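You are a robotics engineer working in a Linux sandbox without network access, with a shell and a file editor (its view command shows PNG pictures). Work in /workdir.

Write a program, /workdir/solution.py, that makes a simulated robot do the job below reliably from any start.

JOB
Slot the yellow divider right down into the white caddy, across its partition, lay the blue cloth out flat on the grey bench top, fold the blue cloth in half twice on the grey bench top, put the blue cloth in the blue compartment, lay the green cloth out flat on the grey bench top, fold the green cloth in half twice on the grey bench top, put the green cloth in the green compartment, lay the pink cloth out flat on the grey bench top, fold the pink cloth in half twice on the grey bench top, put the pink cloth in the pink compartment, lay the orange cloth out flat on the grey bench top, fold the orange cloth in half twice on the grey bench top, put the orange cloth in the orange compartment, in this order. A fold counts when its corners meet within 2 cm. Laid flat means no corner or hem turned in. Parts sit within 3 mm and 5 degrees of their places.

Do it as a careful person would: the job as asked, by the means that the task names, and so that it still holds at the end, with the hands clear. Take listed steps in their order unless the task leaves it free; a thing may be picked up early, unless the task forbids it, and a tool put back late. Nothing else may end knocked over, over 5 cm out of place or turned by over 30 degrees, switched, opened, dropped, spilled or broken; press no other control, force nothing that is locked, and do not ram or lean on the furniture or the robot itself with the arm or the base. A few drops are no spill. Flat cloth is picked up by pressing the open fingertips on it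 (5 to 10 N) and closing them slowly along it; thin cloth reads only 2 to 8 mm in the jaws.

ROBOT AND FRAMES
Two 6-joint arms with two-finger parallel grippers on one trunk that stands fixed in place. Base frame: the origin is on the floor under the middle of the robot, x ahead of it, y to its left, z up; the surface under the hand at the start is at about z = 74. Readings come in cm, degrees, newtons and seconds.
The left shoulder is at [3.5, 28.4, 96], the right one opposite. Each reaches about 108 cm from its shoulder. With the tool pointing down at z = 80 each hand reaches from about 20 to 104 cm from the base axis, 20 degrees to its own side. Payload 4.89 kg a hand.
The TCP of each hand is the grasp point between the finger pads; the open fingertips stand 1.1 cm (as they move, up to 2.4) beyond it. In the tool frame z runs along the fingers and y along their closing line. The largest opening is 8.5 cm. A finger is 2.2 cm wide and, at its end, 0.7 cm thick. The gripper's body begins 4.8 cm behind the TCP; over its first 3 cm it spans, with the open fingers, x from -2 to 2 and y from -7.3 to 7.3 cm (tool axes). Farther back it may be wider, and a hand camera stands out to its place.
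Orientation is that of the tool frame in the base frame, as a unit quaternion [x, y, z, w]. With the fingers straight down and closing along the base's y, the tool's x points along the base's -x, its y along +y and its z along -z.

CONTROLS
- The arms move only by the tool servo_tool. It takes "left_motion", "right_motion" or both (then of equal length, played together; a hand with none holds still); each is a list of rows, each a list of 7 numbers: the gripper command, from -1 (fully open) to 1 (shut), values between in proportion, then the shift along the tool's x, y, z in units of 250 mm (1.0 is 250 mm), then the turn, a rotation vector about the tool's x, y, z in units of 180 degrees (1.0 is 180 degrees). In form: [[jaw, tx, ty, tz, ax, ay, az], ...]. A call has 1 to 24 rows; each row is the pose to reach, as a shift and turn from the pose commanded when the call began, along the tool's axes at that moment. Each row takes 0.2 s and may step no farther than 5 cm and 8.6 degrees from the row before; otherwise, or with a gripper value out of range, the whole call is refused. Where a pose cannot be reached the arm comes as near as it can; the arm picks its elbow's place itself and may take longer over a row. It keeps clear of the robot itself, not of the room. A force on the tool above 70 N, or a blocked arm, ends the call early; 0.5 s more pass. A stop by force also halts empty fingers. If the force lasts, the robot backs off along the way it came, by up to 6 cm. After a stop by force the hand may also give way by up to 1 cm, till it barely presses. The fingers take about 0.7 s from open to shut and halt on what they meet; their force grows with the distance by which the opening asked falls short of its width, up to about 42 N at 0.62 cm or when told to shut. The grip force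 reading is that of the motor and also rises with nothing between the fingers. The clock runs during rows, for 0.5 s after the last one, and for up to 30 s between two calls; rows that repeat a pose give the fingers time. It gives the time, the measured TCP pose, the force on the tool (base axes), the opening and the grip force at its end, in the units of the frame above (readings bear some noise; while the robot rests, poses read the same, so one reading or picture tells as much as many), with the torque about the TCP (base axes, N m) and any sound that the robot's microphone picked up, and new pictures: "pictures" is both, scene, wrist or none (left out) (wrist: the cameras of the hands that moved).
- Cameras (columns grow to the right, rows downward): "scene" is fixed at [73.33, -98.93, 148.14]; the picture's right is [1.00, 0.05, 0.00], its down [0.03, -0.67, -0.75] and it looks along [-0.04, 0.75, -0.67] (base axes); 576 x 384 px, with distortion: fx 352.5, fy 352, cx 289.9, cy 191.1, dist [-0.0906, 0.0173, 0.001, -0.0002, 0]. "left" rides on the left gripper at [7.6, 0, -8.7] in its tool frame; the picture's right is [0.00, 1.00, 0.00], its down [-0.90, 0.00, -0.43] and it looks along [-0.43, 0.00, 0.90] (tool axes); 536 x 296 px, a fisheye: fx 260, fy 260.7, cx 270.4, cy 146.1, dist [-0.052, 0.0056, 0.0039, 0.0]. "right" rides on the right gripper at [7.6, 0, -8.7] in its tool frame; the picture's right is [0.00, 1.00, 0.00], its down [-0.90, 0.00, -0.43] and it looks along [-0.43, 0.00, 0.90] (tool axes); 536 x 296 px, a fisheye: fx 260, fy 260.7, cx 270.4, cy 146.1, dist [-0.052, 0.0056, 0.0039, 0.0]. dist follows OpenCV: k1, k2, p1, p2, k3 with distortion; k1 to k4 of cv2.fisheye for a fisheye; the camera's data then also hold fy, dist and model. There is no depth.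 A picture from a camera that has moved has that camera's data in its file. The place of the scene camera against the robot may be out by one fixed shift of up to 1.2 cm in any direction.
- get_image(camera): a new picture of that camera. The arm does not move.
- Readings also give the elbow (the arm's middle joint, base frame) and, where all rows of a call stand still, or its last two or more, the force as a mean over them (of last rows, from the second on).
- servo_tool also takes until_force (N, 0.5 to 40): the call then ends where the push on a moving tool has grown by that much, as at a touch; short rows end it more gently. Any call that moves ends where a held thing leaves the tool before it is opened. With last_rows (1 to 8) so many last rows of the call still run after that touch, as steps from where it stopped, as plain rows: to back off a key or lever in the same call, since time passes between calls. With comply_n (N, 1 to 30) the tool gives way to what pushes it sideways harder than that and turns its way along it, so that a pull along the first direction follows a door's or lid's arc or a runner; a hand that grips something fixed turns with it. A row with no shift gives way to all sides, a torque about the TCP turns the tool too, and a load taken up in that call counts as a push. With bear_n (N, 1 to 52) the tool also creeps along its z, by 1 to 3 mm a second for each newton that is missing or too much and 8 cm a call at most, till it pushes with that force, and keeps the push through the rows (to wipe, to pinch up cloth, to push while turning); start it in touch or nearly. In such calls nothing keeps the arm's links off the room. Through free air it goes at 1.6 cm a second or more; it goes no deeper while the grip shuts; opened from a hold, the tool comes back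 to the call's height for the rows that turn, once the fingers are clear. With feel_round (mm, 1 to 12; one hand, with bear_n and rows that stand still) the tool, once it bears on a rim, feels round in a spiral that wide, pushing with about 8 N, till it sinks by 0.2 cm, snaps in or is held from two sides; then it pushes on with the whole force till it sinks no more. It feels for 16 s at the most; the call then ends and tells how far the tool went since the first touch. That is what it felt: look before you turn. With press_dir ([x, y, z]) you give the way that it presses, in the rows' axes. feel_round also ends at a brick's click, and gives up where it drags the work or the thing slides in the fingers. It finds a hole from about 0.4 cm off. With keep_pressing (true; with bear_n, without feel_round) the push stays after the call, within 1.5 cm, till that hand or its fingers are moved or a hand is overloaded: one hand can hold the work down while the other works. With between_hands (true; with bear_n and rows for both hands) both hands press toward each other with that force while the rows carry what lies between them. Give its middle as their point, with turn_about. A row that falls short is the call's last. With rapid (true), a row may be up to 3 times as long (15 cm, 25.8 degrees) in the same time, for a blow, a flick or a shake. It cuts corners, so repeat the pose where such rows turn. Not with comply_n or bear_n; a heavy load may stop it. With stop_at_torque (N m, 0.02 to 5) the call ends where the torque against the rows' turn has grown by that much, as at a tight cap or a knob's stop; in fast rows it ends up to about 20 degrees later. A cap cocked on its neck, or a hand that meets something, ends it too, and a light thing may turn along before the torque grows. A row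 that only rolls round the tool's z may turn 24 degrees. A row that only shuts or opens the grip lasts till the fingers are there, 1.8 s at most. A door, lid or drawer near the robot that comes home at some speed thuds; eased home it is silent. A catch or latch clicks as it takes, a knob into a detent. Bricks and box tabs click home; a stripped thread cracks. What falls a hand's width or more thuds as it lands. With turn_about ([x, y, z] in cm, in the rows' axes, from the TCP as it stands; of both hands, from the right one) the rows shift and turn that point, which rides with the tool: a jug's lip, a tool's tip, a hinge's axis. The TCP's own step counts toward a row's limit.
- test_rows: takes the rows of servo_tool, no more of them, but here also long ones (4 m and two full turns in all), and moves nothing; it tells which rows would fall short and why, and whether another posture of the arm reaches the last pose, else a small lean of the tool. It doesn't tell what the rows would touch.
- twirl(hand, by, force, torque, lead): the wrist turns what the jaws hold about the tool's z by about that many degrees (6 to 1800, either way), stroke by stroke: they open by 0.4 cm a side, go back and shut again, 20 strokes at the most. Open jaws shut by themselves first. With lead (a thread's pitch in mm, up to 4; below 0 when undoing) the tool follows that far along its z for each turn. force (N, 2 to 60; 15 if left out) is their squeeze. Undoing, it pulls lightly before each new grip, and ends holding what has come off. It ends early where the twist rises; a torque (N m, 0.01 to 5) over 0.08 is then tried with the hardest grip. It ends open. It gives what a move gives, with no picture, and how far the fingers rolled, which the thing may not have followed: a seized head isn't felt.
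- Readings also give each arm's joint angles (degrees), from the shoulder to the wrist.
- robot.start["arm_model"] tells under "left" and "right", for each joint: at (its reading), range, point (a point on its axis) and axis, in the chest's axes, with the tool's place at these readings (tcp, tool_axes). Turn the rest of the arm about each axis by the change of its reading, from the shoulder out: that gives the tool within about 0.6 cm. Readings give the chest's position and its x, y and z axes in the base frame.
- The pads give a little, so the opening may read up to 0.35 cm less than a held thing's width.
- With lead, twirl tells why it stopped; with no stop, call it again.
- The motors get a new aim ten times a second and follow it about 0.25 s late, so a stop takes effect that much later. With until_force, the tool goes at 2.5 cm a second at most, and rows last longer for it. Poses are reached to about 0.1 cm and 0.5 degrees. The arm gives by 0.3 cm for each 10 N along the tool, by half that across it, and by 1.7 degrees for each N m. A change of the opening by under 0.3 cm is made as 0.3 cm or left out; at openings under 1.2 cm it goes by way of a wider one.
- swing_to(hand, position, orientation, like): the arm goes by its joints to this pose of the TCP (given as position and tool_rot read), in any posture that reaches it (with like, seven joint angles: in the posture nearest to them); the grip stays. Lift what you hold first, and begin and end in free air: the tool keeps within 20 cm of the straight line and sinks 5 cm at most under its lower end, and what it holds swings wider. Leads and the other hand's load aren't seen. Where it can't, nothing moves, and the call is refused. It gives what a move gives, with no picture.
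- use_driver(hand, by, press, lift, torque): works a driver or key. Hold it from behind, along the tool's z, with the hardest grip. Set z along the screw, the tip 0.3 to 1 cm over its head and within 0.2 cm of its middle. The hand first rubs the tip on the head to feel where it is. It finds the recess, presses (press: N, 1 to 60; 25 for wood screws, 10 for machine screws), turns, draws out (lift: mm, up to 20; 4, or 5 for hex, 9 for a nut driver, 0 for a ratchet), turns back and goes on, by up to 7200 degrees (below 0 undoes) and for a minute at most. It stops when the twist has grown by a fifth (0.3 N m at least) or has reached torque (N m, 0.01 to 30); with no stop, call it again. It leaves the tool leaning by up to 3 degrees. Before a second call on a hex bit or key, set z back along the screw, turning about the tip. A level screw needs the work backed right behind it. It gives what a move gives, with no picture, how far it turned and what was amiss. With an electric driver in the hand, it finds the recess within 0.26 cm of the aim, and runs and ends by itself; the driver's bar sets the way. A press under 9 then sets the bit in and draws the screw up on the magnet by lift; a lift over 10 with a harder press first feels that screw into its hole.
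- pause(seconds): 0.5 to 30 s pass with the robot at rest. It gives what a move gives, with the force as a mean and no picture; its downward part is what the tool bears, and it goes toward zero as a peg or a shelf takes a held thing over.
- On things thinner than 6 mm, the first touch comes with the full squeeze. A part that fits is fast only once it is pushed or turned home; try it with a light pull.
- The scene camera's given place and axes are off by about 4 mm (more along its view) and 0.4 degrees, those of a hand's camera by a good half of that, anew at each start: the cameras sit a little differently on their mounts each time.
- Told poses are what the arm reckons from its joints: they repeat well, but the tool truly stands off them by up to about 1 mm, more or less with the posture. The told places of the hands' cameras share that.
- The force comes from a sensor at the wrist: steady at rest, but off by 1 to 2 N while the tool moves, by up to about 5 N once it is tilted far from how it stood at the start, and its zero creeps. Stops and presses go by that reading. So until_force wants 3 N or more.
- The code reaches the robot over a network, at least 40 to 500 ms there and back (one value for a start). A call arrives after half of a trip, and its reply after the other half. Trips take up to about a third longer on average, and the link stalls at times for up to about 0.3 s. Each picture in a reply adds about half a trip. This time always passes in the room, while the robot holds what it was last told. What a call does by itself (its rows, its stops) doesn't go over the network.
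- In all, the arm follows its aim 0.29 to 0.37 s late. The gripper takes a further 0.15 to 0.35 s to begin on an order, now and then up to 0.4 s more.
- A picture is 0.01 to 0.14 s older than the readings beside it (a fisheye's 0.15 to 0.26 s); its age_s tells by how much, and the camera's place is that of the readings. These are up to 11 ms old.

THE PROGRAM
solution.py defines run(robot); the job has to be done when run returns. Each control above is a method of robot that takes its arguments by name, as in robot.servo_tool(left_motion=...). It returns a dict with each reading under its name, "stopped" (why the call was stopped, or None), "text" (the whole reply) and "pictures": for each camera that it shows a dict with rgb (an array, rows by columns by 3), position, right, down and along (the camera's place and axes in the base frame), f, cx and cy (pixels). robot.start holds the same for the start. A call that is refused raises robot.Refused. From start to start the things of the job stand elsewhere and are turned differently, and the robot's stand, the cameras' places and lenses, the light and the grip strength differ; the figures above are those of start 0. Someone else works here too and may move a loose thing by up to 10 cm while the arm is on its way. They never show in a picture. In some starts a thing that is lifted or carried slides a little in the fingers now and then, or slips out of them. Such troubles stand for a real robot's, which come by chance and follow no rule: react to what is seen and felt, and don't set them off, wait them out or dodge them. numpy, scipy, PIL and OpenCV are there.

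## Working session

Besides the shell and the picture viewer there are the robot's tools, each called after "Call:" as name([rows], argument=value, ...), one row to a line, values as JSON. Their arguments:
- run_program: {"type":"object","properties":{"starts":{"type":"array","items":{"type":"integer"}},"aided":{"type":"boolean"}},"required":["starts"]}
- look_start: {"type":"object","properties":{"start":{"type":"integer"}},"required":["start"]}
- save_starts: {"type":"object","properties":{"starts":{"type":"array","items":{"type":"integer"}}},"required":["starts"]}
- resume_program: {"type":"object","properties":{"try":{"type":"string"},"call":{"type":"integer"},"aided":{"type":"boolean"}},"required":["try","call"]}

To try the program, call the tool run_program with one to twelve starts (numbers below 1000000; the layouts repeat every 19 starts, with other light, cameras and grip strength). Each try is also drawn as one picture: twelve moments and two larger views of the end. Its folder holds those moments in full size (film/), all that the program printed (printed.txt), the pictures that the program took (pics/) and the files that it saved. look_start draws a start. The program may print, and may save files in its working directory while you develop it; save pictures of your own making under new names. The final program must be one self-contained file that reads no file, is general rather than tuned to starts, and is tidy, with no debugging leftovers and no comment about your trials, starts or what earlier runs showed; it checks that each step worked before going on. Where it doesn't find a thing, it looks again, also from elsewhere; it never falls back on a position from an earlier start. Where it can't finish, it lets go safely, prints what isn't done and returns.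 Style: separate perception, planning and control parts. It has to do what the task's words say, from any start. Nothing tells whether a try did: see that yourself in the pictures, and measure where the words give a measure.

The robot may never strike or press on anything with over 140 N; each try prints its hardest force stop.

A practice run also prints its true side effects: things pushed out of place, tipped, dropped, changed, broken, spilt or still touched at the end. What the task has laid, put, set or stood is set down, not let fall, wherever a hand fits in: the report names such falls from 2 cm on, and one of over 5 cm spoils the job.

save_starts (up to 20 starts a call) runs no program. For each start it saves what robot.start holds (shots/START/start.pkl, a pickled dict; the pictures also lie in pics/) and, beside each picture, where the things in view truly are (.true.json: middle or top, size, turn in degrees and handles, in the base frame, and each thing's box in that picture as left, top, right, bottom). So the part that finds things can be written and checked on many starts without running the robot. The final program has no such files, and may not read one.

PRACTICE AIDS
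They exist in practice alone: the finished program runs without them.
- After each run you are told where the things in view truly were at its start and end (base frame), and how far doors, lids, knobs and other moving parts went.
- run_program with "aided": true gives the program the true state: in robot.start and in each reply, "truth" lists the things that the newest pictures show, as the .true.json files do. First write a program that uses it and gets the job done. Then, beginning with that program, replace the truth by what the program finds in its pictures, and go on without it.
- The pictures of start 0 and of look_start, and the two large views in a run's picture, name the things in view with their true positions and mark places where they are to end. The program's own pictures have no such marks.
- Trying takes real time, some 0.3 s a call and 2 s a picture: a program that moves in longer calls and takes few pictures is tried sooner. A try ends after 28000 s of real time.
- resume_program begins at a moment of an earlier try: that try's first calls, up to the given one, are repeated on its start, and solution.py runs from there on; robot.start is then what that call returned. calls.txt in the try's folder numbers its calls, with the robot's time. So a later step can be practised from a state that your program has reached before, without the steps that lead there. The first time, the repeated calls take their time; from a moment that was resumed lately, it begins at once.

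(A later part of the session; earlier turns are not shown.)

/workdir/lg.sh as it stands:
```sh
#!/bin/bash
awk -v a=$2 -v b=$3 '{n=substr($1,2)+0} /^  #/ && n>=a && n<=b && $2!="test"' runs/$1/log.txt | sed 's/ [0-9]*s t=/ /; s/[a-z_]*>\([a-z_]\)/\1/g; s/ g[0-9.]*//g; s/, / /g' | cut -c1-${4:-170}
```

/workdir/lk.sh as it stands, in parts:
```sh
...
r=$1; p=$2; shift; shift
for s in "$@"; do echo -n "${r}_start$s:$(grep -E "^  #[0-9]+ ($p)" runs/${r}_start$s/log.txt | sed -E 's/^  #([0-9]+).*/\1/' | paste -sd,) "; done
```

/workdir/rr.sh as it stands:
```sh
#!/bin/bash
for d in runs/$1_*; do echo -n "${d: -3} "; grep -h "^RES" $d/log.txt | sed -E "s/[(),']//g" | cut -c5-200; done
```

Call:
run_program(starts=[209,229,211,212,213,215,216,218,220,222,226,227], aided=true)

```text
start 209: the program ran to its end; ended at 271 s after 108 calls; force stops 0; side effects: none; picture: runs/038_start209/film.png
truly, at the start (base frame, cm): yellow divider middle [64.0, -21.0, 77.2], turned -90.0 degrees; blue cloth middle [54.8, 20.2, 75.8], its own corners [[59.8, 21.9, 74.1], [52.1, 24.3, 74.1], [45.1, 11.2, 74.3], [65.0, 14.9, 74.1]], 36% lying open; grey bench top top [70.0, -12.7, 74.0], turned -90.0 degrees; blue compartment top [55.6, -33.6, 74.4], turned -90.0 degrees; green cloth middle [74.4, 30.7, 75.7], its own corners [[78.0, 31.1, 74.1], [74.8, 24.8, 74.1], [80.7, 28.3, 77.3], [77.4, 41.4, 74.1]], 24% lying open; green compartment top [55.6, -50.4, 74.4], turned -90.0 degrees; pink cloth middle [86.8, 13.5, 75.4], its own corners [[82.6, 21.9, 74.1], [83.2, 12.2, 74.1], [92.4, 2.2, 74.1], [97.4, 11.3, 74.5]], 29% lying open; pink compartment top [72.4, -33.6, 74.4], turned -90.0 degrees; orange cloth middle [86.2, -12.5, 75.5], its own corners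 [[84.2, -3.5, 74.1], [90.4, -11.4, 74.1], [91.0, -22.7, 74.5], [74.4, -9.6, 74.1]], 38% lying open; orange compartment top [72.4, -50.4, 74.4], turned -90.0 degrees; white cloth caddy middle [64.0, -42.0, 76.0], turned -90.0 degrees; divider stand middle [64.0, -21.0, 75.1], turned -90.0 degrees
truly, at the end (base frame, cm): yellow divider middle [64.1, -42.5, 77.0], turned -89.0 degrees; blue cloth middle [56.2, -33.7, 74.9], its own corners [[48.7, -27.3, 75.9], [53.5, -27.8, 74.5], [53.6, -27.8, 74.7], [48.4, -27.5, 75.7]], 30% lying open; grey bench top top [70.0, -12.7, 74.0], turned -90.0 degrees; blue compartment top [55.6, -34.1, 74.4], turned -89.0 degrees; green cloth middle [74.4, 30.7, 75.7], its own corners [[78.0, 31.1, 74.1], [74.8, 24.8, 74.1], [80.7, 28.3, 77.3], [77.4, 41.4, 74.1]], 24% lying open; green compartment top [55.7, -50.9, 74.4], turned -89.0 degrees; pink cloth middle [86.8, 13.5, 75.3], its own corners [[82.6, 21.9, 74.1], [83.2, 12.2, 74.1], [92.4, 2.2, 74.1], [97.4, 11.3, 74.5]], 29% lying open; pink compartment top [72.4, -33.9, 74.4], turned -89.0 degrees; orange cloth middle [86.2, -12.5, 75.5], its own corners [[84.2, -3.5, 74.1], [90.4, -11.4, 74.1], [91.0, -22.7, 74.5], [74.5, -9.6, 74.1]], 38% lying open; orange compartment top [72.5, -50.7, 74.4], turned -89.0 degrees; white cloth caddy middle [64.1, -42.4, 76.0], turned -89.0 degrees; divider stand middle [64.0, -21.0, 75.1], turned -90.0 degrees

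start 229: the program ran to its end; ended at 267 s after 97 calls; force stops 0; side effects: none; picture: runs/038_start229/film.png
truly, at the start (base frame, cm): yellow divider middle [64.0, -16.0, 77.2], turned -90.0 degrees; blue cloth middle [54.8, 25.2, 75.8], its own corners [[59.8, 26.9, 74.1], [52.1, 29.3, 74.1], [45.1, 16.2, 74.3], [65.0, 19.9, 74.1]], 36% lying open; grey bench top top [70.0, -7.7, 74.0], turned -90.0 degrees; blue compartment top [55.6, -28.6, 74.4], turned -90.0 degrees; green cloth middle [74.2, 36.4, 75.7], its own corners [[77.2, 35.9, 74.1], [71.4, 27.7, 76.2], [79.7, 33.1, 78.0], [76.8, 47.6, 74.1]], 25% lying open; green compartment top [55.6, -45.4, 74.4], turned -90.0 degrees; pink cloth middle [90.0, 17.8, 75.4], its own corners [[85.2, 23.8, 74.1], [84.4, 16.0, 74.1], [97.6, 8.1, 74.1], [98.3, 11.3, 74.2]], 26% lying open; pink compartment top [72.4, -28.6, 74.4], turned -90.0 degrees; orange cloth middle [86.2, -7.5, 75.5], its own corners [[84.2, 1.5, 74.1], [90.4, -6.4, 74.1], [91.0, -17.7, 74.5], [74.4, -4.6, 74.1]], 38% lying open; orange compartment top [72.4, -45.4, 74.4], turned -90.0 degrees; divider stand middle [64.0, -16.0, 75.1], turned -90.0 degrees; white cloth caddy middle [64.0, -37.0, 76.0], turned -90.0 degrees
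truly, at the end (base frame, cm): yellow divider middle [64.1, -37.0, 77.0], turned -90.0 degrees; blue cloth middle [55.7, -30.1, 75.0], its own corners [[48.6, -33.8, 74.5], [53.6, -36.8, 77.8], [49.4, -35.7, 75.6], [48.8, -35.4, 75.2]], 28% lying open; grey bench top top [70.0, -7.7, 74.0], turned -90.0 degrees; blue compartment top [55.6, -28.7, 74.4], turned -90.0 degrees; green cloth middle [74.2, 36.4, 75.7], its own corners [[77.2, 35.9, 74.1], [71.4, 27.7, 76.2], [79.7, 33.1, 78.0], [76.8, 47.6, 74.1]], 25% lying open; green compartment top [55.7, -45.5, 74.4], turned -90.0 degrees; pink cloth middle [90.0, 17.8, 75.4], its own corners [[85.2, 23.8, 74.1], [84.4, 16.0, 74.1], [97.6, 8.1, 74.1], [98.3, 11.3, 74.2]], 26% lying open; pink compartment top [72.4, -28.6, 74.4], turned -90.0 degrees; orange cloth middle [86.2, -7.5, 75.5], its own corners [[84.2, 1.5, 74.1], [90.4, -6.4, 74.1], [91.0, -17.7, 74.5], [74.5, -4.6, 74.1]], 38% lying open; orange compartment top [72.5, -45.4, 74.4], turned -90.0 degrees; white cloth caddy middle [64.0, -37.0, 76.0], turned -90.0 degrees; divider stand middle [64.0, -16.0, 75.1], turned -90.0 degrees

start 211: the program ran to its end; ended at 260 s after 101 calls; force stops 0; side effects: none; picture: runs/038_start211/film.png
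truly, at the start (base frame, cm): yellow divider middle [59.0, -21.0, 77.2], turned -90.0 degrees; blue cloth middle [49.8, 20.2, 75.8], its own corners [[54.8, 21.9, 74.1], [47.1, 24.3, 74.1], [40.1, 11.2, 74.3], [60.0, 14.9, 74.1]], 36% lying open; grey bench top top [65.0, -12.7, 74.0], turned -90.0 degrees; blue compartment top [50.6, -33.6, 74.4], turned -90.0 degrees; green cloth middle [69.5, 30.8, 75.8], its own corners [[71.9, 30.5, 74.1], [69.9, 24.2, 74.3], [74.8, 31.1, 78.0], [73.6, 40.7, 74.1]], 22% lying open; green compartment top [50.6, -50.4, 74.4], turned -90.0 degrees; pink cloth middle [82.7, 11.2, 75.4], its own corners [[78.9, 18.0, 74.1], [79.5, 10.2, 74.1], [89.2, -0.3, 74.1], [80.2, 9.1, 75.0]], 22% lying open; pink compartment top [67.4, -33.6, 74.4], turned -90.0 degrees; orange cloth middle [81.2, -12.5, 75.5], its own corners [[79.2, -3.5, 74.1], [85.4, -11.4, 74.1], [86.0, -22.7, 74.5], [69.4, -9.6, 74.1]], 38% lying open; orange compartment top [67.4, -50.4, 74.4], turned -90.0 degrees; divider stand middle [59.0, -21.0, 75.1], turned -90.0 degrees; white cloth caddy middle [59.0, -42.0, 76.0], turned -90.0 degrees
truly, at the end (base frame, cm): yellow divider middle [59.2, -41.9, 77.0], turned -90.0 degrees; blue cloth middle [50.7, -33.1, 75.2], its own corners [[51.2, -29.9, 74.5], [45.2, -39.4, 74.5], [44.0, -38.1, 75.4], [43.6, -38.5, 74.5]], 26% lying open; grey bench top top [65.0, -12.7, 74.0], turned -90.0 degrees; blue compartment top [50.7, -33.6, 74.4], turned -90.0 degrees; green cloth middle [69.5, 30.8, 75.8], its own corners [[71.9, 30.5, 74.1], [69.9, 24.2, 74.3], [74.8, 31.1, 78.0], [73.6, 40.7, 74.1]], 22% lying open; green compartment top [50.7, -50.4, 74.4], turned -90.0 degrees; pink cloth middle [82.7, 11.2,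 75.4], its own corners [[78.9, 18.0, 74.1], [79.5, 10.2, 74.1], [89.2, -0.3, 74.1], [80.3, 9.1, 75.0]], 22% lying open; pink compartment top [67.5, -33.5, 74.4], turned -90.0 degrees; orange cloth middle [81.2, -12.5, 75.5], its own corners [[79.2, -3.4, 74.1], [85.4, -11.4, 74.1], [86.0, -22.7, 74.5], [69.5, -9.6, 74.1]], 38% lying open; orange compartment top [67.5, -50.3, 74.4], turned -90.0 degrees; white cloth caddy middle [59.1, -41.9, 76.0], turned -90.0 degrees; divider stand middle [59.0, -21.0, 75.1], turned -90.0 degrees

start 212: the program ran to its end; ended at 277 s after 102 calls; force stops 0; side effects: cloth blue is still touched; picture: runs/038_start212/film.png
truly, at the start (base frame, cm): yellow divider middle [49.0, -21.0, 77.2], turned -90.0 degrees; blue cloth middle [39.7, 20.2, 75.8], its own corners [[44.8, 21.9, 74.1], [37.1, 24.3, 74.1], [30.1, 11.2, 74.3], [50.0, 14.9, 74.1]], 36% lying open; grey bench top top [55.0, -12.7, 74.0], turned -90.0 degrees; blue compartment top [40.6, -33.6, 74.4], turned -90.0 degrees; green cloth middle [60.5, 28.4, 75.6], its own corners [[64.4, 20.8, 74.1], [68.2, 32.6, 75.7], [51.0, 37.6, 74.1], [49.9, 19.9, 76.7]], 46% lying open; green compartment top [40.6, -50.4, 74.4], turned -90.0 degrees; pink cloth middle [67.0, 11.4, 75.5], its own corners [[63.3, 19.5, 74.1], [63.6, 12.1, 74.1], [72.3, -0.1, 74.1], [75.3, 4.7, 74.8]], 24% lying open; pink compartment top [57.4, -33.6, 74.4], turned -90.0 degrees; orange cloth middle [71.2, -12.5, 75.5], its own corners [[69.2, -3.4, 74.1], [75.4, -11.4, 74.1], [76.0, -22.7, 74.5], [59.4, -9.6, 74.1]], 38% lying open; orange compartment top [57.4, -50.4, 74.4], turned -90.0 degrees; white cloth caddy middle [49.0, -42.0, 76.0], turned -90.0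 degrees; divider stand middle [49.0, -21.0, 75.1], turned -90.0 degrees
truly, at the end (base frame, cm): yellow divider middle [49.3, -42.0, 77.0], turned -90.0 degrees; blue cloth middle [51.9, -2.0, 74.5], its own corners [[53.3, -9.2, 74.9], [53.2, -10.1, 74.1], [53.5, -10.4, 74.2], [53.6, -10.3, 74.4]], 25% lying open; grey bench top top [55.0, -12.7, 74.0], turned -90.0 degrees; blue compartment top [40.7, -33.7, 74.4], turned -90.0 degrees; green cloth middle [60.5, 28.4, 75.6], its own corners [[64.4, 20.8, 74.1], [68.2, 32.6, 75.7], [51.0, 37.6, 74.1], [49.9, 19.9, 76.8]], 46% lying open; green compartment top [40.9, -50.5, 74.4], turned -90.0 degrees; pink cloth middle [67.0, 11.3, 75.3], its own corners [[63.3, 19.5, 74.1], [63.6, 12.1, 74.1], [72.2, -0.1, 74.1], [74.8, 3.8, 74.8]], 24% lying open; pink compartment top [57.5, -33.6, 74.4], turned -90.0 degrees; orange cloth middle [71.2, -12.5, 75.5], its own corners [[69.2, -3.3, 74.1], [75.4, -11.4, 74.1], [76.0, -22.7, 74.5], [59.5, -9.5, 74.1]], 38% lying open; orange compartment top [57.7, -50.4, 74.4], turned -90.0 degrees; divider stand middle [49.0, -21.0, 75.1], turned -90.0 degrees; white cloth caddy middle [49.2, -42.1, 76.0], turned -90.0 degrees

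start 213: the program ran to its end; ended at 252 s after 111 calls; force stops 0; side effects: none; picture: runs/038_start213/film.png
truly, at the start (base frame, cm): yellow divider middle [54.0, -21.0, 77.2], turned -90.0 degrees; blue cloth middle [44.7, 20.2, 75.8], its own corners [[49.8, 21.9, 74.1], [42.1, 24.3, 74.1], [35.1, 11.2, 74.3], [55.0, 14.9, 74.1]], 36% lying open; grey bench top top [60.0, -12.7, 74.0], turned -90.0 degrees; blue compartment top [45.6, -33.6, 74.4], turned -90.0 degrees; green cloth middle [64.0, 30.7, 75.8], its own corners [[67.1, 31.2, 74.1], [64.9, 24.2, 74.1], [69.5, 27.5, 77.5], [69.0, 39.3, 74.1]], 23% lying open; green compartment top [45.6, -50.4, 74.4], turned -90.0 degrees; pink cloth middle [78.2, 12.8, 75.4], its own corners [[73.9, 19.5, 74.1], [71.7, 11.4, 74.1], [84.6, 2.1, 74.1], [87.1, 7.4, 74.5]], 29% lying open; pink compartment top [62.4, -33.6, 74.4], turned -90.0 degrees; orange cloth middle [76.2, -12.5, 75.5], its own corners [[74.2, -3.4, 74.1], [80.4, -11.4, 74.1], [81.0, -22.7, 74.5], [64.4, -9.6, 74.1]], 38% lying open; orange compartment top [62.4, -50.4, 74.4], turned -90.0 degrees; white cloth caddy middle [54.0, -42.0, 76.0], turned -90.0 degrees; divider stand middle [54.0, -21.0, 75.1], turned -90.0 degrees
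truly, at the end (base frame, cm): yellow divider middle [54.3, -42.0, 77.0], turned -90.0 degrees; blue cloth middle [46.0, -33.2, 75.1], its own corners [[48.2, -35.5, 74.5], [51.1, -26.1, 74.5], [52.6, -27.1, 75.0], [52.8, -28.4, 74.5]], 27% lying open; grey bench top top [60.0, -12.7, 74.0], turned -90.0 degrees; blue compartment top [45.8, -33.6, 74.4], turned -90.0 degrees; green cloth middle [73.1, 33.1, 75.3], its own corners [[74.0, 36.9, 74.1], [63.3, 31.2, 74.5], [83.2, 31.0, 74.1], [83.2, 36.9, 74.1]], 28% lying open; green compartment top [45.8, -50.4, 74.4], turned -90.0 degrees; pink cloth middle [78.3, 12.8, 75.3], its own corners [[73.9, 19.5, 74.1], [71.7, 11.5, 74.1], [84.6, 2.1, 74.1], [87.2, 7.4, 74.5]], 29% lying open; pink compartment top [62.6, -33.6, 74.4], turned -90.0 degrees; orange cloth middle [76.2, -12.5, 75.5], its own corners [[74.2, -3.4, 74.1], [80.4, -11.4, 74.1], [81.0, -22.7, 74.5], [64.5, -9.5, 74.1]], 38% lying open; orange compartment top [62.6, -50.4, 74.4], turned -90.0 degrees; white cloth caddy middle [54.2, -42.0, 76.0], turned -90.0 degrees; divider stand middle [54.0, -21.0, 75.1], turned -90.0 degrees

start 215: the program ran to its end; ended at 242 s after 96 calls; force stops 0; side effects: none; picture: runs/038_start215/film.png
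truly, at the start (base frame, cm): yellow divider middle [64.0, -11.0, 77.2], turned -90.0 degrees; blue cloth middle [54.8, 30.2, 75.8], its own corners [[59.8, 31.9, 74.1], [52.1, 34.3, 74.1], [45.1, 21.2, 74.3], [65.0, 24.9, 74.1]], 36% lying open; grey bench top top [70.0, -2.7, 74.0], turned -90.0 degrees; blue compartment top [55.6, -23.6, 74.4], turned -90.0 degrees; green cloth middle [74.6, 41.8, 75.8], its own corners [[77.4, 41.0, 74.1], [74.8, 34.7, 75.9], [80.1, 39.5, 77.0], [76.5, 53.4, 74.1]], 23% lying open; green compartment top [55.6, -40.4, 74.4], turned -90.0 degrees; pink cloth middle [87.3, 23.2, 75.5], its own corners [[83.5, 29.7, 74.1], [82.3, 21.4, 74.1], [92.1, 11.0, 74.1], [97.1, 23.5, 74.5]], 30% lying open; pink compartment top [72.4, -23.6, 74.4], turned -90.0 degrees; orange cloth middle [86.2, -2.5, 75.5], its own corners [[84.2, 6.5, 74.1], [90.4, -1.4, 74.1], [91.0, -12.7, 74.5], [74.4, 0.4, 74.1]], 38% lying open; orange compartment top [72.4, -40.4, 74.4], turned -90.0 degrees; divider stand middle [64.0, -11.0, 75.1], turned -90.0 degrees; white cloth caddy middle [64.0, -32.0, 76.0], turned -90.0 degrees
truly, at the end (base frame, cm): yellow divider middle [64.1, -32.7, 77.0], turned -89.0 degrees; blue cloth middle [55.5, -23.6, 74.9], its own corners [[49.0, -18.4, 76.1], [49.9, -17.5, 75.1], [48.9, -18.0, 74.9], [49.0, -18.5, 75.9]], 26% lying open; grey bench top top [70.0, -2.7, 74.0], turned -90.0 degrees; blue compartment top [55.5, -24.4, 74.4], turned -89.0 degrees; green cloth middle [74.6, 41.8, 75.8], its own corners [[77.4, 41.0, 74.1], [74.8, 34.7, 75.9], [80.1, 39.5, 77.0], [76.5, 53.4, 74.1]], 23% lying open; green compartment top [55.7, -41.2, 74.4], turned -89.0 degrees; pink cloth middle [87.3, 23.2, 75.5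], its own corners [[83.5, 29.7, 74.1], [82.3, 21.4, 74.1], [92.1, 11.0, 74.1], [97.1, 23.5, 74.5]], 30% lying open; pink compartment top [72.3, -24.2, 74.4], turned -89.0 degrees; orange cloth middle [86.2, -2.5, 75.5], its own corners [[84.2, 6.5, 74.1], [90.4, -1.4, 74.1], [91.0, -12.7, 74.5], [74.5, 0.4, 74.1]], 38% lying open; orange compartment top [72.5, -41.0, 74.4], turned -89.0 degrees; white cloth caddy middle [64.0, -32.7, 76.0], turned -89.0 degrees; divider stand middle [64.0, -11.2, 75.1], turned -90.0 degrees

start 216: the program ran to its end; ended at 229 s after 100 calls; force stops 0; side effects: none; picture: runs/038_start216/film.png
truly, at the start (base frame, cm): yellow divider middle [69.0, -21.0, 77.2], turned -90.0 degrees; blue cloth middle [59.8, 20.2, 75.8], its own corners [[64.8, 21.9, 74.1], [57.1, 24.3, 74.1], [50.1, 11.2, 74.3], [70.0, 14.9, 74.1]], 36% lying open; grey bench top top [75.0, -12.7, 74.0], turned -90.0 degrees; blue compartment top [60.6, -33.6, 74.4], turned -90.0 degrees; green cloth middle [78.9, 31.6, 75.9], its own corners [[82.5, 31.7, 74.1], [79.4, 25.6, 77.6], [84.2, 27.3, 76.5], [82.5, 41.9, 74.1]], 23% lying open; green compartment top [60.6, -50.4, 74.4], turned -90.0 degrees; pink cloth middle [89.5, 9.6, 75.3], its own corners [[85.5, 15.8, 74.3], [85.7, 7.3, 74.1], [94.9, -1.4, 74.1], [100.4, 7.4, 74.3]], 29% lying open; pink compartment top [77.4, -33.6, 74.4], turned -90.0 degrees; orange cloth middle [91.2, -12.5, 75.5], its own corners [[89.2, -3.5, 74.1], [95.4, -11.4, 74.1], [96.0, -22.7, 74.5], [79.4, -9.6, 74.1]], 38% lying open; orange compartment top [77.4, -50.4, 74.4], turned -90.0 degrees; white cloth caddy middle [69.0, -42.0, 76.0], turned -90.0 degrees; divider stand middle [69.0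, -21.0, 75.1], turned -90.0 degrees
truly, at the end (base frame, cm): yellow divider middle [69.2, -41.9, 77.0], turned -90.0 degrees; blue cloth middle [60.1, -33.3, 74.9], its own corners [[54.1, -39.3, 76.1], [54.0, -38.7, 74.5], [54.6, -39.1, 74.5], [54.2, -39.4, 75.9]], 26% lying open; grey bench top top [75.0, -12.7, 74.0], turned -90.0 degrees; blue compartment top [60.7, -33.5, 74.4], turned -90.0 degrees; green cloth middle [78.9, 31.6, 75.9], its own corners [[82.5, 31.7, 74.1], [79.4, 25.6, 77.6], [84.2, 27.3, 76.5], [82.5, 41.9, 74.1]], 23% lying open; green compartment top [60.7, -50.3, 74.4], turned -90.0 degrees; pink cloth middle [89.5, 9.6, 75.3], its own corners [[85.5, 15.8, 74.3], [85.7, 7.3, 74.1], [94.9, -1.4, 74.1], [100.4, 7.4, 74.3]], 29% lying open; pink compartment top [77.5, -33.5, 74.4], turned -90.0 degrees; orange cloth middle [91.2, -12.5, 75.5], its own corners [[89.2, -3.4, 74.1], [95.4, -11.4, 74.1], [96.0, -22.7, 74.5], [79.5, -9.6, 74.1]], 38% lying open; orange compartment top [77.5, -50.3, 74.4], turned -90.0 degrees; divider stand middle [69.0, -20.9, 75.1], turned -90.0 degrees; white cloth caddy middle [69.1, -41.9, 76.0], turned -90.0 degrees

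start 218: the program ran to its end; ended at 249 s after 100 calls; force stops 0; side effects: none; picture: runs/038_start218/film.png
truly, at the start (base frame, cm): yellow divider middle [54.0, -16.0, 77.2], turned -90.0 degrees; blue cloth middle [44.8, 25.2, 75.8], its own corners [[49.8, 26.9, 74.1], [42.1, 29.3, 74.1], [35.1, 16.2, 74.3], [55.0, 19.9, 74.1]], 36% lying open; grey bench top top [60.0, -7.7, 74.0], turned -90.0 degrees; blue compartment top [45.6, -28.6, 74.4], turned -90.0 degrees; green cloth middle [63.8, 36.5, 75.6], its own corners [[67.5, 36.3, 74.1], [65.3, 29.6, 74.3], [69.4, 35.0, 77.9], [67.6, 46.0, 74.1]], 23% lying open; green compartment top [45.6, -45.4, 74.4], turned -90.0 degrees; pink cloth middle [76.7, 16.8, 75.6], its own corners [[73.0, 23.8, 74.1], [71.7, 15.9, 74.1], [82.7, 5.8, 74.1], [85.5, 11.7, 75.4]], 24% lying open; pink compartment top [62.4, -28.6, 74.4], turned -90.0 degrees; orange cloth middle [76.2, -7.5, 75.5], its own corners [[74.2, 1.5, 74.1], [80.4, -6.4, 74.1], [81.0, -17.7, 74.5], [64.4, -4.6, 74.1]], 38% lying open; orange compartment top [62.4, -45.4, 74.4], turned -90.0 degrees; white cloth caddy middle [54.0, -37.0, 76.0], turned -90.0 degrees; divider stand middle [54.0, -16.0, 75.1], turned -90.0 degrees
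truly, at the end (base frame, cm): yellow divider middle [54.0, -37.0, 77.0], turned -90.0 degrees; blue cloth middle [45.4, -30.0, 74.9], its own corners [[38.3, -34.0, 74.5], [40.5, -36.4, 74.9], [39.1, -35.7, 75.6], [38.1, -35.3, 74.5]], 27% lying open; grey bench top top [60.0, -7.7, 74.0], turned -90.0 degrees; blue compartment top [45.5, -28.7, 74.4], turned -90.0 degrees; green cloth middle [63.8, 36.5, 75.6], its own corners [[67.5, 36.3, 74.1], [65.3, 29.6, 74.3], [69.4, 35.0, 77.9], [67.6, 46.0, 74.1]], 23% lying open; green compartment top [45.6, -45.5, 74.4], turned -90.0 degrees; pink cloth middle [76.8, 16.9, 75.5], its own corners [[73.0, 23.8, 74.1], [71.6, 16.1, 74.1], [82.7, 5.8, 74.1], [85.6, 11.7, 75.3]], 24% lying open; pink compartment top [62.3, -28.7, 74.4], turned -90.0 degrees; orange cloth middle [76.2, -7.5, 75.5], its own corners [[74.2, 1.6, 74.1], [80.4, -6.4, 74.1], [81.0, -17.7, 74.5], [64.5, -4.6, 74.1]], 38% lying open; orange compartment top [62.4, -45.5, 74.4], turned -90.0 degrees; white cloth caddy middle [53.9, -37.1, 76.0], turned -90.0 degrees; divider stand middle [54.0, -16.0, 75.1], turned -90.0 degrees

start 220: the program ran to its end; ended at 292 s after 119 calls; force stops 0; side effects: none; picture: runs/038_start220/film.png
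truly, at the start (base frame, cm): yellow divider middle [64.0, -26.0, 77.2], turned -90.0 degrees; blue cloth middle [54.7, 15.2, 75.8], its own corners [[59.8, 16.9, 74.1], [52.1, 19.4, 74.1], [45.1, 6.2, 74.3], [65.0, 9.9, 74.1]], 36% lying open; grey bench top top [70.0, -17.7, 74.0], turned -90.0 degrees; blue compartment top [55.6, -38.6, 74.4], turned -90.0 degrees; green cloth middle [74.5, 26.7, 75.8], its own corners [[77.3, 26.2, 74.1], [75.3, 19.3, 74.4], [79.8, 23.8, 78.0], [75.1, 38.8, 74.1]], 23% lying open; green compartment top [55.6, -55.4, 74.4], turned -90.0 degrees; pink cloth middle [85.3, 7.6, 75.2], its own corners [[81.3, 14.0, 74.1], [80.4, 6.9, 74.1], [90.2, -4.0, 74.1], [94.1, 2.7, 75.3]], 25% lying open; pink compartment top [72.4, -38.6, 74.4], turned -90.0 degrees; orange cloth middle [86.2, -17.5, 75.5], its own corners [[84.2, -8.4, 74.1], [90.4, -16.4, 74.1], [91.0, -27.7, 74.5], [74.4, -14.6, 74.1]], 38% lying open; orange compartment top [72.4, -55.4, 74.4], turned -90.0 degrees; divider stand middle [64.0, -26.0, 75.1], turned -90.0 degrees; white cloth caddy middle [64.0, -47.0, 76.0], turned -90.0 degrees
truly, at the end (base frame, cm): yellow divider middle [64.1, -47.8, 77.0], turned -89.0 degrees; blue cloth middle [55.1, -38.4, 74.9], its own corners [[49.1, -33.2, 76.0], [49.5, -32.1, 74.7], [48.4, -32.7, 74.6], [48.7, -33.1, 75.7]], 27% lying open; grey bench top top [70.0, -17.7, 74.0], turned -90.0 degrees; blue compartment top [55.5, -39.5, 74.4], turned -89.0 degrees; green cloth middle [77.8, 30.0, 75.5], its own corners [[79.8, 28.0, 74.1], [81.2, 21.9, 75.2], [82.9, 32.3, 76.0], [73.8, 40.8, 74.1]], 22% lying open; green compartment top [55.8, -56.3, 74.4], turned -89.0 degrees; pink cloth middle [85.3, 7.6, 75.2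], its own corners [[81.3, 14.0, 74.1], [80.4, 6.9, 74.1], [90.2, -4.0, 74.1], [94.1, 2.7, 75.3]], 25% lying open; pink compartment top [72.3, -39.2, 74.4], turned -89.0 degrees; orange cloth middle [86.2, -17.5, 75.5], its own corners [[84.2, -8.4, 74.1], [90.4, -16.4, 74.1], [91.0, -27.7, 74.5], [74.5, -14.5, 74.1]], 38% lying open; white cloth caddy middle [64.1, -47.7, 76.0], turned -89.0 degrees; divider stand middle [64.0, -26.2, 75.1], turned -89.0 degrees

start 222: the program ran to its end; ended at 173 s after 62 calls; force stops 0; side effects: caddy divider is still touched; picture: runs/038_start222/film.png
truly, at the start (base frame, cm): yellow divider middle [69.0, -16.0, 77.2], turned -90.0 degrees; blue cloth middle [59.7, 25.2, 75.8], its own corners [[64.8, 26.9, 74.1], [57.1, 29.4, 74.1], [50.1, 16.2, 74.3], [70.0, 19.9, 74.1]], 36% lying open; grey bench top top [75.0, -7.7, 74.0], turned -90.0 degrees; blue compartment top [60.6, -28.6, 74.4], turned -90.0 degrees; green cloth middle [78.7, 36.3, 75.7], its own corners [[82.2, 36.0, 74.1], [80.5, 29.7, 74.4], [83.6, 34.7, 79.4], [82.6, 47.0, 74.1]], 27% lying open; green compartment top [60.6, -45.4, 74.4], turned -90.0 degrees; pink cloth middle [92.3, 18.5, 75.3], its own corners [[86.2, 22.8, 74.3], [85.2, 16.6, 74.1], [100.9, 10.0, 74.1], [101.8, 12.9, 74.2]], 27% lying open; pink compartment top [77.4, -28.6, 74.4], turned -90.0 degrees; orange cloth middle [91.2, -7.5, 75.5], its own corners [[89.2, 1.6, 74.1], [95.4, -6.4, 74.1], [96.0, -17.7, 74.5], [79.4, -4.6, 74.1]], 38% lying open; orange compartment top [77.4, -45.4, 74.4], turned -90.0 degrees; white cloth caddy middle [69.0, -37.0, 76.0], turned -90.0 degrees; divider stand middle [69.0, -16.0, 75.1], turned -90.0 degrees
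truly, at the end (base frame, cm): yellow divider middle [69.0, -36.2, 77.0], turned -92.0 degrees; blue cloth middle [59.7, 25.2, 75.8], its own corners [[64.8, 26.9, 74.1], [57.1, 29.4, 74.1], [50.1, 16.2, 74.3], [70.0, 19.9, 74.1]], 36% lying open; grey bench top top [75.0, -7.7, 74.0], turned -90.0 degrees; blue compartment top [60.8, -27.6, 74.4], turned -92.0 degrees; green cloth middle [78.7, 36.3, 75.7], its own corners [[82.2, 36.0, 74.1], [80.5, 29.7, 74.4], [83.6, 34.7, 79.4], [82.6, 47.0, 74.1]], 27% lying open; green compartment top [60.3, -44.3, 74.4], turned -92.0 degrees; pink cloth middle [92.3, 18.5, 75.3], its own corners [[86.2, 22.8, 74.3], [85.2, 16.6, 74.1], [100.9, 10.0, 74.1], [101.8, 12.9, 74.2]], 27% lying open; pink compartment top [77.6, -28.0, 74.4], turned -92.0 degrees; orange cloth middle [91.2, -7.5, 75.5], its own corners [[89.2, 1.6, 74.1], [95.4, -6.4, 74.1], [96.0, -17.7, 74.5], [79.5, -4.5, 74.1]], 38% lying open; orange compartment top [77.1, -44.8, 74.4], turned -92.0 degrees; white cloth caddy middle [69.0, -36.2, 76.0], turned -92.0 degrees; divider stand middle [69.0, -15.3, 75.1], turned -90.0 degrees

start 226: the program ran to its end; ended at 381 s after 154 calls; force stops 0; side effects: none; picture: runs/038_start226/film.png
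truly, at the start (base frame, cm): yellow divider middle [54.0, -26.0, 77.2], turned -90.0 degrees; blue cloth middle [44.8, 15.2, 75.8], its own corners [[49.8, 16.9, 74.1], [42.1, 19.3, 74.1], [35.1, 6.2, 74.3], [55.0, 9.9, 74.1]], 36% lying open; grey bench top top [60.0, -17.7, 74.0], turned -90.0 degrees; blue compartment top [45.6, -38.6, 74.4], turned -90.0 degrees; green cloth middle [70.9, 23.4, 75.6], its own corners [[75.9, 22.5, 74.1], [68.7, 16.3, 74.1], [75.5, 20.4, 76.1], [79.1, 30.3, 74.1]], 25% lying open; green compartment top [45.6, -55.4, 74.4], turned -90.0 degrees; pink cloth middle [74.9, 4.0, 75.2], its own corners [[70.5, 10.0, 74.2], [66.8, 4.4, 74.1], [80.3, -7.6, 74.3], [82.1, -4.0, 74.2]], 28% lying open; pink compartment top [62.4, -38.6, 74.4], turned -90.0 degrees; orange cloth middle [76.2, -17.5, 75.5], its own corners [[74.2, -8.5, 74.1], [80.4, -16.4, 74.1], [81.0, -27.7, 74.5], [64.4, -14.6, 74.1]], 38% lying open; orange compartment top [62.4, -55.4, 74.4], turned -90.0 degrees; white cloth caddy middle [54.0, -47.0, 76.0], turned -90.0 degrees; divider stand middle [54.0, -26.0, 75.1], turned -90.0 degrees
truly, at the end (base frame, cm): yellow divider middle [54.5, -46.7, 77.0], turned -92.0 degrees; blue cloth middle [45.8, -38.4, 75.2], its own corners [[54.4, -35.5, 76.2], [48.5, -36.7, 74.8], [51.8, -33.0, 74.5], [53.9, -34.1, 74.8]], 26% lying open; grey bench top top [60.0, -17.7, 74.0], turned -90.0 degrees; blue compartment top [46.2, -38.0, 74.4], turned -92.0 degrees; green cloth middle [70.9, 23.4, 75.6], its own corners [[75.9, 22.4, 74.1], [68.8, 16.3, 74.1], [75.5, 20.4, 76.2], [79.1, 30.3, 74.1]], 25% lying open; green compartment top [45.7, -54.8, 74.4], turned -92.0 degrees; pink cloth middle [74.9, 4.0, 75.1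], its own corners [[70.5, 10.0, 74.2], [66.8, 4.5, 74.1], [80.3, -7.6, 74.3], [82.1, -4.0, 74.2]], 28% lying open; pink compartment top [63.0, -38.5, 74.4], turned -92.0 degrees; orange cloth middle [76.2, -17.5, 75.5], its own corners [[74.2, -8.5, 74.1], [80.4, -16.4, 74.1], [81.0, -27.7, 74.5], [64.5, -14.6, 74.1]], 38% lying open; orange compartment top [62.5, -55.3, 74.4], turned -92.0 degrees; white cloth caddy middle [54.4, -46.7, 76.0], turned -92.0 degrees; divider stand middle [54.0, -26.5, 75.1], turned -90.0 degrees

start 227: the program ran to its end; ended at 228 s after 87 calls; force stops 0; side effects: none; picture: runs/038_start227/film.png
truly, at the start (base frame, cm): yellow divider middle [69.0, -31.0, 77.2], turned -90.0 degrees; blue cloth middle [59.8, 10.2, 75.8], its own corners [[64.8, 11.9, 74.1], [57.1, 14.4, 74.1], [50.1, 1.2, 74.3], [70.0, 4.9, 74.1]], 36% lying open; grey bench top top [75.0, -22.7, 74.0], turned -90.0 degrees; blue compartment top [60.6, -43.6, 74.4], turned -90.0 degrees; green cloth middle [78.9, 21.3, 75.7], its own corners [[82.6, 21.0, 74.1], [79.7, 14.3, 74.1], [84.7, 22.3, 79.0], [82.0, 32.5, 74.1]], 26% lying open; green compartment top [60.6, -60.4, 74.4], turned -90.0 degrees; pink cloth middle [90.8, 3.2, 75.5], its own corners [[84.7, 9.0, 74.5], [80.3, 3.9, 74.1], [98.4, -5.8, 74.1], [101.1, 4.2, 74.3]], 35% lying open; pink compartment top [77.4, -43.6, 74.4], turned -90.0 degrees; orange cloth middle [91.2, -22.5, 75.5], its own corners [[89.2, -13.4, 74.1], [95.4, -21.4, 74.1], [96.0, -32.7, 74.5], [79.5, -19.6, 74.1]], 38% lying open; orange compartment top [77.4, -60.4, 74.4], turned -90.0 degrees; divider stand middle [69.0, -31.0, 75.1], turned -90.0 degrees; white cloth caddy middle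 [69.0, -52.0, 76.0], turned -90.0 degrees
truly, at the end (base frame, cm): yellow divider middle [69.2, -52.0, 77.0], turned -90.0 degrees; blue cloth middle [66.4, -0.6, 74.3], its own corners [[55.0, -13.1, 75.6], [72.8, -12.6, 74.3], [73.8, 12.8, 74.3], [54.1, 11.7, 74.3]], 80% lying open; grey bench top top [75.0, -22.7, 74.0], turned -90.0 degrees; blue compartment top [60.7, -43.7, 74.4], turned -90.0 degrees; green cloth middle [84.2, 24.7, 75.3], its own corners [[86.9, 23.0, 74.1], [88.5, 17.9, 74.3], [88.6, 29.8, 74.3], [78.3, 35.2, 74.1]], 28% lying open; pink cloth middle [90.8, 3.2, 75.4], its own corners [[84.7, 9.0, 74.6], [80.6, 3.1, 74.1], [98.4, -5.8, 74.1], [101.1, 4.2, 74.3]], 35% lying open; orange cloth middle [91.2, -22.5, 75.5], its own corners [[89.2, -13.4, 74.1], [95.4, -21.4, 74.1], [96.0, -32.7, 74.5], [79.5, -19.5, 74.1]], 38% lying open; orange compartment top [77.6, -60.4, 74.4], turned -90.0 degrees; divider stand middle [69.0, -31.0, 75.1], turned -90.0 degrees; white cloth caddy middle [69.2, -52.0, 76.0], turned -90.0 degrees
```

```bash
cd /workdir && ./rr.sh 038
```

```text
209 b4.4 r1.6 0.32/0.41 [-3.1 -2.2][1.6 2.7] [0.2 1.0][4.0 4.5] [4.0 5.0][1.5 1.4]
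    F 86 M 5.3 5.5 [4.1 4.5 -0.6][1.9 1.7 0.2] z[1.6 1.4 0.2 0.1] E1.5 top 2.0
    U -90 0.72 M 5.2 5.4  2.5 M 5.2 5.3 [4.7 5.0 -0.1][1.2 1.0 -0.0] z[1.9 1.7 0.7 0.5] 2.3 E0.3 [0.6 -0.3]
211 b3.9 r1.6 0.41/0.44 [-2.6 -2.1][1.5 2.1] [-0.7 0.3][2.2 2.2] [0.6 1.2][1.7 1.7]
    F 85 M 1.5 1.7 [0.0 1.4 0.0][0.8 0.2 -0.1] z[1.5 1.1 0.2 0.1] E0.3 top 2.0
    I 90 0.65 M 11.6 11. 3.0 M 11.5 11.5 [-6.1 1.6 1.2][-9.5 -0.9 -1.3] z[0.5 0.5 1.4 0.5] 2.6 E0.6 [-0.0 0.4]
212 b3.9 r2.8 0.40/0.84 [-2.7 -1.8][1.4 2.8] [-0.8 0.1][1.9 1.3] [0.0 0.4][1.5 0.7]
    F 80 M 1.1 1.1 [-0.6 0.5 0.4][0.1 0.1 0.3] z[0.6 0.5 0.2 0.1] E-0.2 top 1.5
 line 1803 in take_up     raise Trouble"its lower half would not come up" <run_path>.Trouble: its lower half would not come up 
213 b4.4 r1.6 0.36/0.32 [-3.3 -2.6][1.6 2.5] [-2.2 0.1][2.0 2.0] [-0.4 0.8][2.0 1.4]
    F 96 M 1.8 2.0 [0.1 0.5 -1.0][-0.2 -0.4 0.6] z[1.2 1.0 0.2 0.2] E0.6 top 1.9
    I -90 0.64 M 10.0 10. 2.6 M 9.8 9.8 [-3.2 1.6 1.5][-9.3 -2.3 -1.0] z[0.5 0.5 1.0 0.5] 2.2 E0.7 [0.2 0.3]
215 b4.4 r2.8 0.32/0.36 [-3.1 -2.8][1.7 2.0] [-2.2 -1.2][2.1 2.4] [0.2 1.0][1.8 1.7]
    F 81 M 1.2 1.9 [0.9 1.1 0.3][-0.3 -0.5 0.2] z[1.6 1.6 0.4 0.2] E0.1 top 1.8
    U -90 0.64 M 1.4 1.6  2.4 M 1.3 1.6 [0.9 0.9 1.0][-0.9 -1.0 -0.5] z[2.1 1.9 0.9 1.1] 2.4 E0.5 [-0.1 0.3]
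216 b3.9 r1.6 0.43/0.32 [-2.5 -1.8][1.6 2.2] [-0.9 0.1][2.0 1.9] [0.4 1.0][1.7 1.5]
    F 85 M 0.9 1.8 [0.2 0.4 -0.5][0.7 0.6 0.4] z[1.7 1.5 0.2 0.1] E-0.0 top 1.9
    U 0 0.65 M 0.8 1.7  2.2 M 0.7 1.7 [0.6 0.7 0.4][-0.1 -0.2 -0.6] z[2.1 1.9 0.5 0.5] 2.2 E-0.6 [-0.5 0.1]
218 b3.9 r2.8 0.40/0.40 [-2.7 -1.9][2.0 2.8] [-0.5 0.4][2.1 1.8] [0.8 1.2][1.7 1.6]
    F 85 M 0.7 1.8 [0.3 0.5 -0.0][0.6 0.5 0.3] z[1.7 1.6 0.2 0.1] E0.0 top 1.8
    I 90 0.6 M 3.3 3.3  2.8 M 3.3 3.3 [2.2 2.4 1.4][-2.4 -1.1 -0.7] z[0.5 0.5 1.6 0.9] 2.6 E-0.0 [-0.2 -1.2]
220 b4.4 r1.6 0.37/0.28 [-2.7 -2.1][1.9 2.6] [-0.4 0.1][1.9 1.7] [0.8 1.3][1.5 1.3]
    F 97 M 1.4 1.8 [0.5 1.4 0.3][-0.1 -0.0 0.2] z[1.3 1.2 0.2 0.1] E-0.0 top 1.9
    U -90 0.69 M 1.3 1.7  2.5 M 1.3 1.7 [0.5 0.9 1.1][-1.1 -1.0 -0.5] z[2.0 1.7 0.6 0.7] 2.1 E0.1 [-0.6 0.5]
222 hrobot; rel = 1.6 2.8[k % 2]; b = 4.4 3.9[k // 2 % 2]; inv = k + k // 2 + k // 4 % 2 ValueError: 5 6 is not in list 
226 b3.9 r1.6 0.18/0.18 [-2.8 -2.3][2.1 2.5] [-1.7 -0.6][1.3 1.8] [-1.4 -0.2][1.0 1.3]
    F 138 M 2.4 2.5 [-2.3 -0.6 -0.1][-0.3 -0.4 -0.3] z[1.0 0.9 0.6 0.2] E-0.3 top 1.6
    I 178 0.48 M 5.6 5.6  3.5 M 6.0 6.2 [-0.9 2.6 1.4][-5.9 -2.5 -0.4] z[0.8 0.5 0.8 2.2] 3.1 E2.7 [-0.5 -0.3]
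227   File "solution.py" line 1708 in lay_flat     raise Trouble"it would not lie flat" <run_path>.Trouble: it would not lie flat 
229 b4.4 r2.8 0.36/0.31 [-2.8 -1.6][1.9 3.6] [-1.9 0.4][2.5 1.8] [-0.2 1.2][2.0 0.8]
    F 81 M 1.2 1.2 [-0.1 1.1 0.3][-0.1 0.2 0.2] z[1.1 0.7 0.2 0.1] E-0.4 top 1.9
    I 90 0.47 M 5.5 7.1  5.0 M 5.8 6.7 [4.6 4.6 4.0][-3.6 -2.0 -1.6] z[0.5 1.2 1.6 3.8] 3.8 E3.9 [0.2 -1.4]
```

```bash
cd /workdir; for s in 222 226 227 212; do echo "== $s"; grep -v "^  #\|^RES\|^TRUE\|^$" runs/038_start$s/log.txt | sed -E 's/\[\(.*\)\] \|//' | cut -c1-130 | tr '\n' ';'; echo; done; grep -h "VAR SLOT" runs/038_*/log.txt | tr '\n' ' '; grep -h "^L" runs/038_*/log.txt | tr '\n' ' '
```

```text
== 222
L1.00;L1.00;L0.45;L0.47;VAR SLOT 2.0 65.9;The divider needs another go: it has not found its slot.;FELT None;L1.00;L1.00;L0.45;L0.47;VAR SLOT -0.04 146.9;FELT (array([ 68.91, -36.03,  76.98]), 0.02);
== 226
The divider needs another go: stopped in row 5 (right hand): the held thing left the tool; the commanded pose is now the measured ;FELT None;L1.00;L1.00;L0.47;L0.45;VAR SLOT 2.0 106.5;The divider needs another go: it has not found its slot.;FELT None;L1.00;L1.00;L0.47;L0.45;VAR SLOT 0.25 184.4;FELT (array([ 54.41, -46.78,  76.96]), -0.02);SEE 86 blue 0.15 | t214 0.35;PLAN 86  2 way180  t25 ;W [0.18, 0.18];SPAN 18;SEE 99 blue 0.15 | t254 u1.44 | T [25.6 20.3 24.5 18.0 32.6 30.4] [0.1 0.1 0.7 0.3] 0.86 top1.2;PLAN 99  st166/-178;SEE 104 blue 0.15 | t266 u0.43 | T [25.6 25.3 24.9 23.3 35.7 34.4] [0.1 0.1 0.2 1.5] 0.96 top1.5;PLAN 104  st7/3;SEE 109 blue 0.15 | t277 u-0.25 | T [25.4 25.4 25.3 24.3 35.9 35.0] [0.1 0.1 0.3 1.1] 0.98 top1.2;PLAN 109  2 way45  t35 ;W [0.18, 0.18];SEE 119 blue 0.4 | t302 [25.3 12.5 25.8 12.5] d0.5 | T [25.4 0.7 25.3 0.8 25.2 25.4] [0.3 0.8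 1.1 1.5] 0.51 top1.6;PLAN 119  2 way135   ;W [0.18, 0.22];SEE 138 blue 0.7 | t345 [12.6 12.8 12.5 12.3] d0.6 | T [2.4 1.8 0.4 0.3 0.7 2.2] [0.2 1.  0.9 0.6] 0.26 top1.6;E-0.35 st0.4;PLAN 138  1 way178  t20 ;W [0.67];L1.00;SEE 154 blue 1.0 | E2.75 | T [6.0 5.0 2.4 1.5 3.6 6.0] [2.2 0.8 0.5 0.8] 0.26 top3.1;
== 227
L1.00;L1.00;L0.47;L0.42;VAR SLOT 0.07 62.1;FELT (array([ 69.33, -52.1 ,  76.98]), 0.02);SEE 35 blue 0.15 | t91 0.35;PLAN 35  2 way180   d4;W [0.21, 0.21];SPAN 20;SEE 48 blue 0.15 | t130 u0.88 | T [22.0 25.3 25.3 22.3 31.7 35.1] [0.1 0.1 0.1 1.4] 0.96 top2.3;PLAN 48  st-5;SEE 55 blue 0.15 | t144 u0.96 | T [22.2 25.4 25.4 21.3 31.2 35.0] [0.1 0.1 0.1 1.4] 0.96 top1.7;PLAN 55  st165/-162;SEE 62 blue 0.15 | t158 u0.92 | T [22.4 25.4 25.3 22.0 31.6 35.4] [0.1 0.1 0.1 1.1] 0.97 top1.7;PLAN 62  st34/-7;SEE 70 blue 0.15 | t178 u1.08 | T [22.4 25.1 25.3 21.4 31.5 34.9] [0.2 0.1 0.1 1.1] 0.96 top1.5;PLAN 70  st29/-21;SEE 78 blue 0.15 | t198 u0.66 | T [23.4 25.2 25.2 21.0 31.9 34.9] [0.1 0.1 0.1 1.2] 0.96 top1.5;PLAN 78  2 way0  t25 ;W [0.21, 0.23];SPAN 20;
== 212
L1.00;L1.00;L0.42;L0.47;VAR SLOT 0.06 65.3;FELT (array([ 49.17, -42.13,  76.98]), 0.11);SEE 35 blue 0.15 | t96 0.35;PLAN 35  2 way180  t25 ;W [0.2, 0.2];SPAN 19;SEE 46 blue 0.15 | t135 u1.87 | T [25.5 20.1 25.3 20.2 32.6 32.3] [0.1 0.1 0.8 0.6] 0.89 top0.8;PLAN 46  st-177/-177;SEE 51 blue 0.15 | t147 u-0.05 | T [25.5 24.6 24.7 25.0 35.8 34.8] [0.1 0.1 0.1 1.4] 0.99 top1.4;PLAN 51  2 way60  t35 ;W [0.24, 0.24];SEE 61 blue 0.4 | t180 [25.8 12.7 25.5 12.5] d0.5 | T [25.5 0.4 25.0 0.8 25.7 24.7] [0.4 0.9 1.  1.6] 0.51 top1.6;PLAN 61  2 way-29   ;W [0.79, 0.48];SEE 80 blue 0.7 | t222 [12.9 12.8 12.4 12.5] d0.5 | T [0.6 0.5 0.3 1.1 1.1 0.5] [0.6 0.1 0.2 0.5] 0.27 top1.5;E-0.22 st0.4;PLAN 80  1 way91  t20 ;W [0.4];W [0.33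];W [0.33];
VAR SLOT 0.12 62.7 VAR SLOT 0.11 63.5 VAR SLOT 0.06 65.3 VAR SLOT 0.09 58.0 VAR SLOT 0.1 62.3 VAR SLOT 0.04 57.7 VAR SLOT 0.12 61.8 VAR SLOT 0.09 61.5 VAR SLOT 2.0 65.9 VAR SLOT -0.04 146.9 VAR SLOT 2.0 106.5 VAR SLOT 0.25 184.4 VAR SLOT 0.07 62.1 VAR SLOT 0.14 69.4 L1.00 L1.00 L0.47 L0.47 L1.00 L1.00 L1.00 L0.45 L0.50 L1.00 L1.00 L1.00 L0.42 L0.47 L1.00 L1.00 L0.42 L0.50 L1.00 L1.00 L1.00 L0.45 L0.45 L1.00 L1.00 L1.00 L0.47 L0.47 L0.97 L1.00 L1.00 L0.47 L0.45 L1.00 L1.00 L1.00 L0.47 L0.42 L1.00 L1.00 L1.00 L0.45 L0.47 L1.00 L1.00 L0.45 L0.47 L1.00 L1.00 L0.47 L0.45 L1.00 L1.00 L0.47 L0.45 L1.00 L1.00 L1.00 L0.47 L0.42 L1.00 L1.00 L0.47 L0.42 L0.97 
```

```bash
cd /workdir && ./lg.sh 038_start222 15 62 140 | grep -v "look" | head -30
```

```text
  #17 37.9 ctfollow | r [67.22 -15.76 79.62] F[-0.1 -0.1 0.7] w3.04
  #18 40.7 dctshut | r [67.22 -15.76 79.62] F[-0.09 0.07 0.94] w0.4
  #19 44.8 ccfollow | r [66.98 -36.82 84.63] F[-0.3 1.1 -0.6] w0.4
  #21 51.3 cslot | r [67.36 -36.62 82.71] F[0.1 -1.0 -0.5] w0.4
  #22 57.2 cslot | r [67.73 -36.93 82.13] F[0.0 -1.4 0.4] w0.4
  #23 63.1 cslot | r [67.22 -36.78 81.27] F[-1.0 1.9 4.2] w0.4
  #24 65.9 cslot | r [67.55 -36.81 81.28] F[-0.3 1.0 1.0] w0.4 >> ["stopped in row 10 (right hand): the force on the tool changed by as much
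  #25 70.0 pcfollow | r [67.22 -15.77 86.5] F[0.1 0.3 -0.6] w0.4
  #26 74.6 dcput_back | r [67.19 -15.81 79.62] F[0.6 1.0 0.7] w0.4
  #27 76.7 pdcopen | r [67.2 -15.81 79.61] F[0.35 1.13 0.74] w3.01
  #41 106.1 ftfollow | r [61.08 -27.5 77.88] F[0.0 0.4 0.6] w0.0
  #42 108.5 ssfeel | r [61.08 -27.5 76.78] F[1.2 1.0 1.3] w0.0 >> ["stopped in row 7 (right hand): the force on the tool changed by as much 
  #43 110.1 ssfeel | r [61.08 -27.5 76.78] F[0.39 0.67 2.98] w0.0
  #46 116.8 ctfollow | r [67.61 -15.35 79.45] F[-0.5 1.2 0.6] w3.04
  #47 119.6 dctshut | r [67.61 -15.35 79.44] F[-0.52 1.0 0.99] w0.4
  #48 123.8 ccfollow | r [67.12 -36.04 84.87] F[0.0 1.4 -0.3] w0.4
  #50 130.3 cslot | r [67.67 -35.9 82.73] F[-0.8 -1.5 1.6] w0.4
  #51 136.2 cslot | r [67.94 -36.18 82.01] F[0.1 1.3 -0.2] w0.4
  #52 142.0 cslot | r [67.53 -36.07 81.03] F[-0.1 0.3 -0.3] w0.4
  #53 146.9 cslot | r [67.62 -36.11 79.24] F[-2.6 0.4 6.4] w0.4
  #54 149.2 pdcopen | r [67.62 -36.11 79.25] F[-0.51 0.72 0.54] w3.01
  #57 156.7 <genexpr>ftfollow | r [56.0 -35.71 86.49] F[0.6 0.4 0.1] w0.0
  #58 161.8 feel_in_slot><genexpr>feel | r [55.92 -35.65 81.98] F[0.1 1.0 0.4] w0.0 >> ["stopped in row 21 (right hand): the force on the to
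  #59 163.5 feel_in_slot><genexpr>feel | r [55.92 -35.65 81.98] F[-0.93 1.24 4.16] w0.0
  #60 166.2 <genexpr>ftfollow | r [81.93 -36.28 86.18] F[-0.4 0.6 0.9] w0.0
  #61 171.1 feel_in_slot><genexpr>feel | r [81.94 -36.3 81.98] F[0.0 1.1 2.2] w0.0 >> ["stopped in row 20 (right hand): the force on the too
  #62 172.8 feel_in_slot><genexpr>feel | r [81.94 -36.3 81.97] F[-0.46 1.01 3.73] w0.0
```

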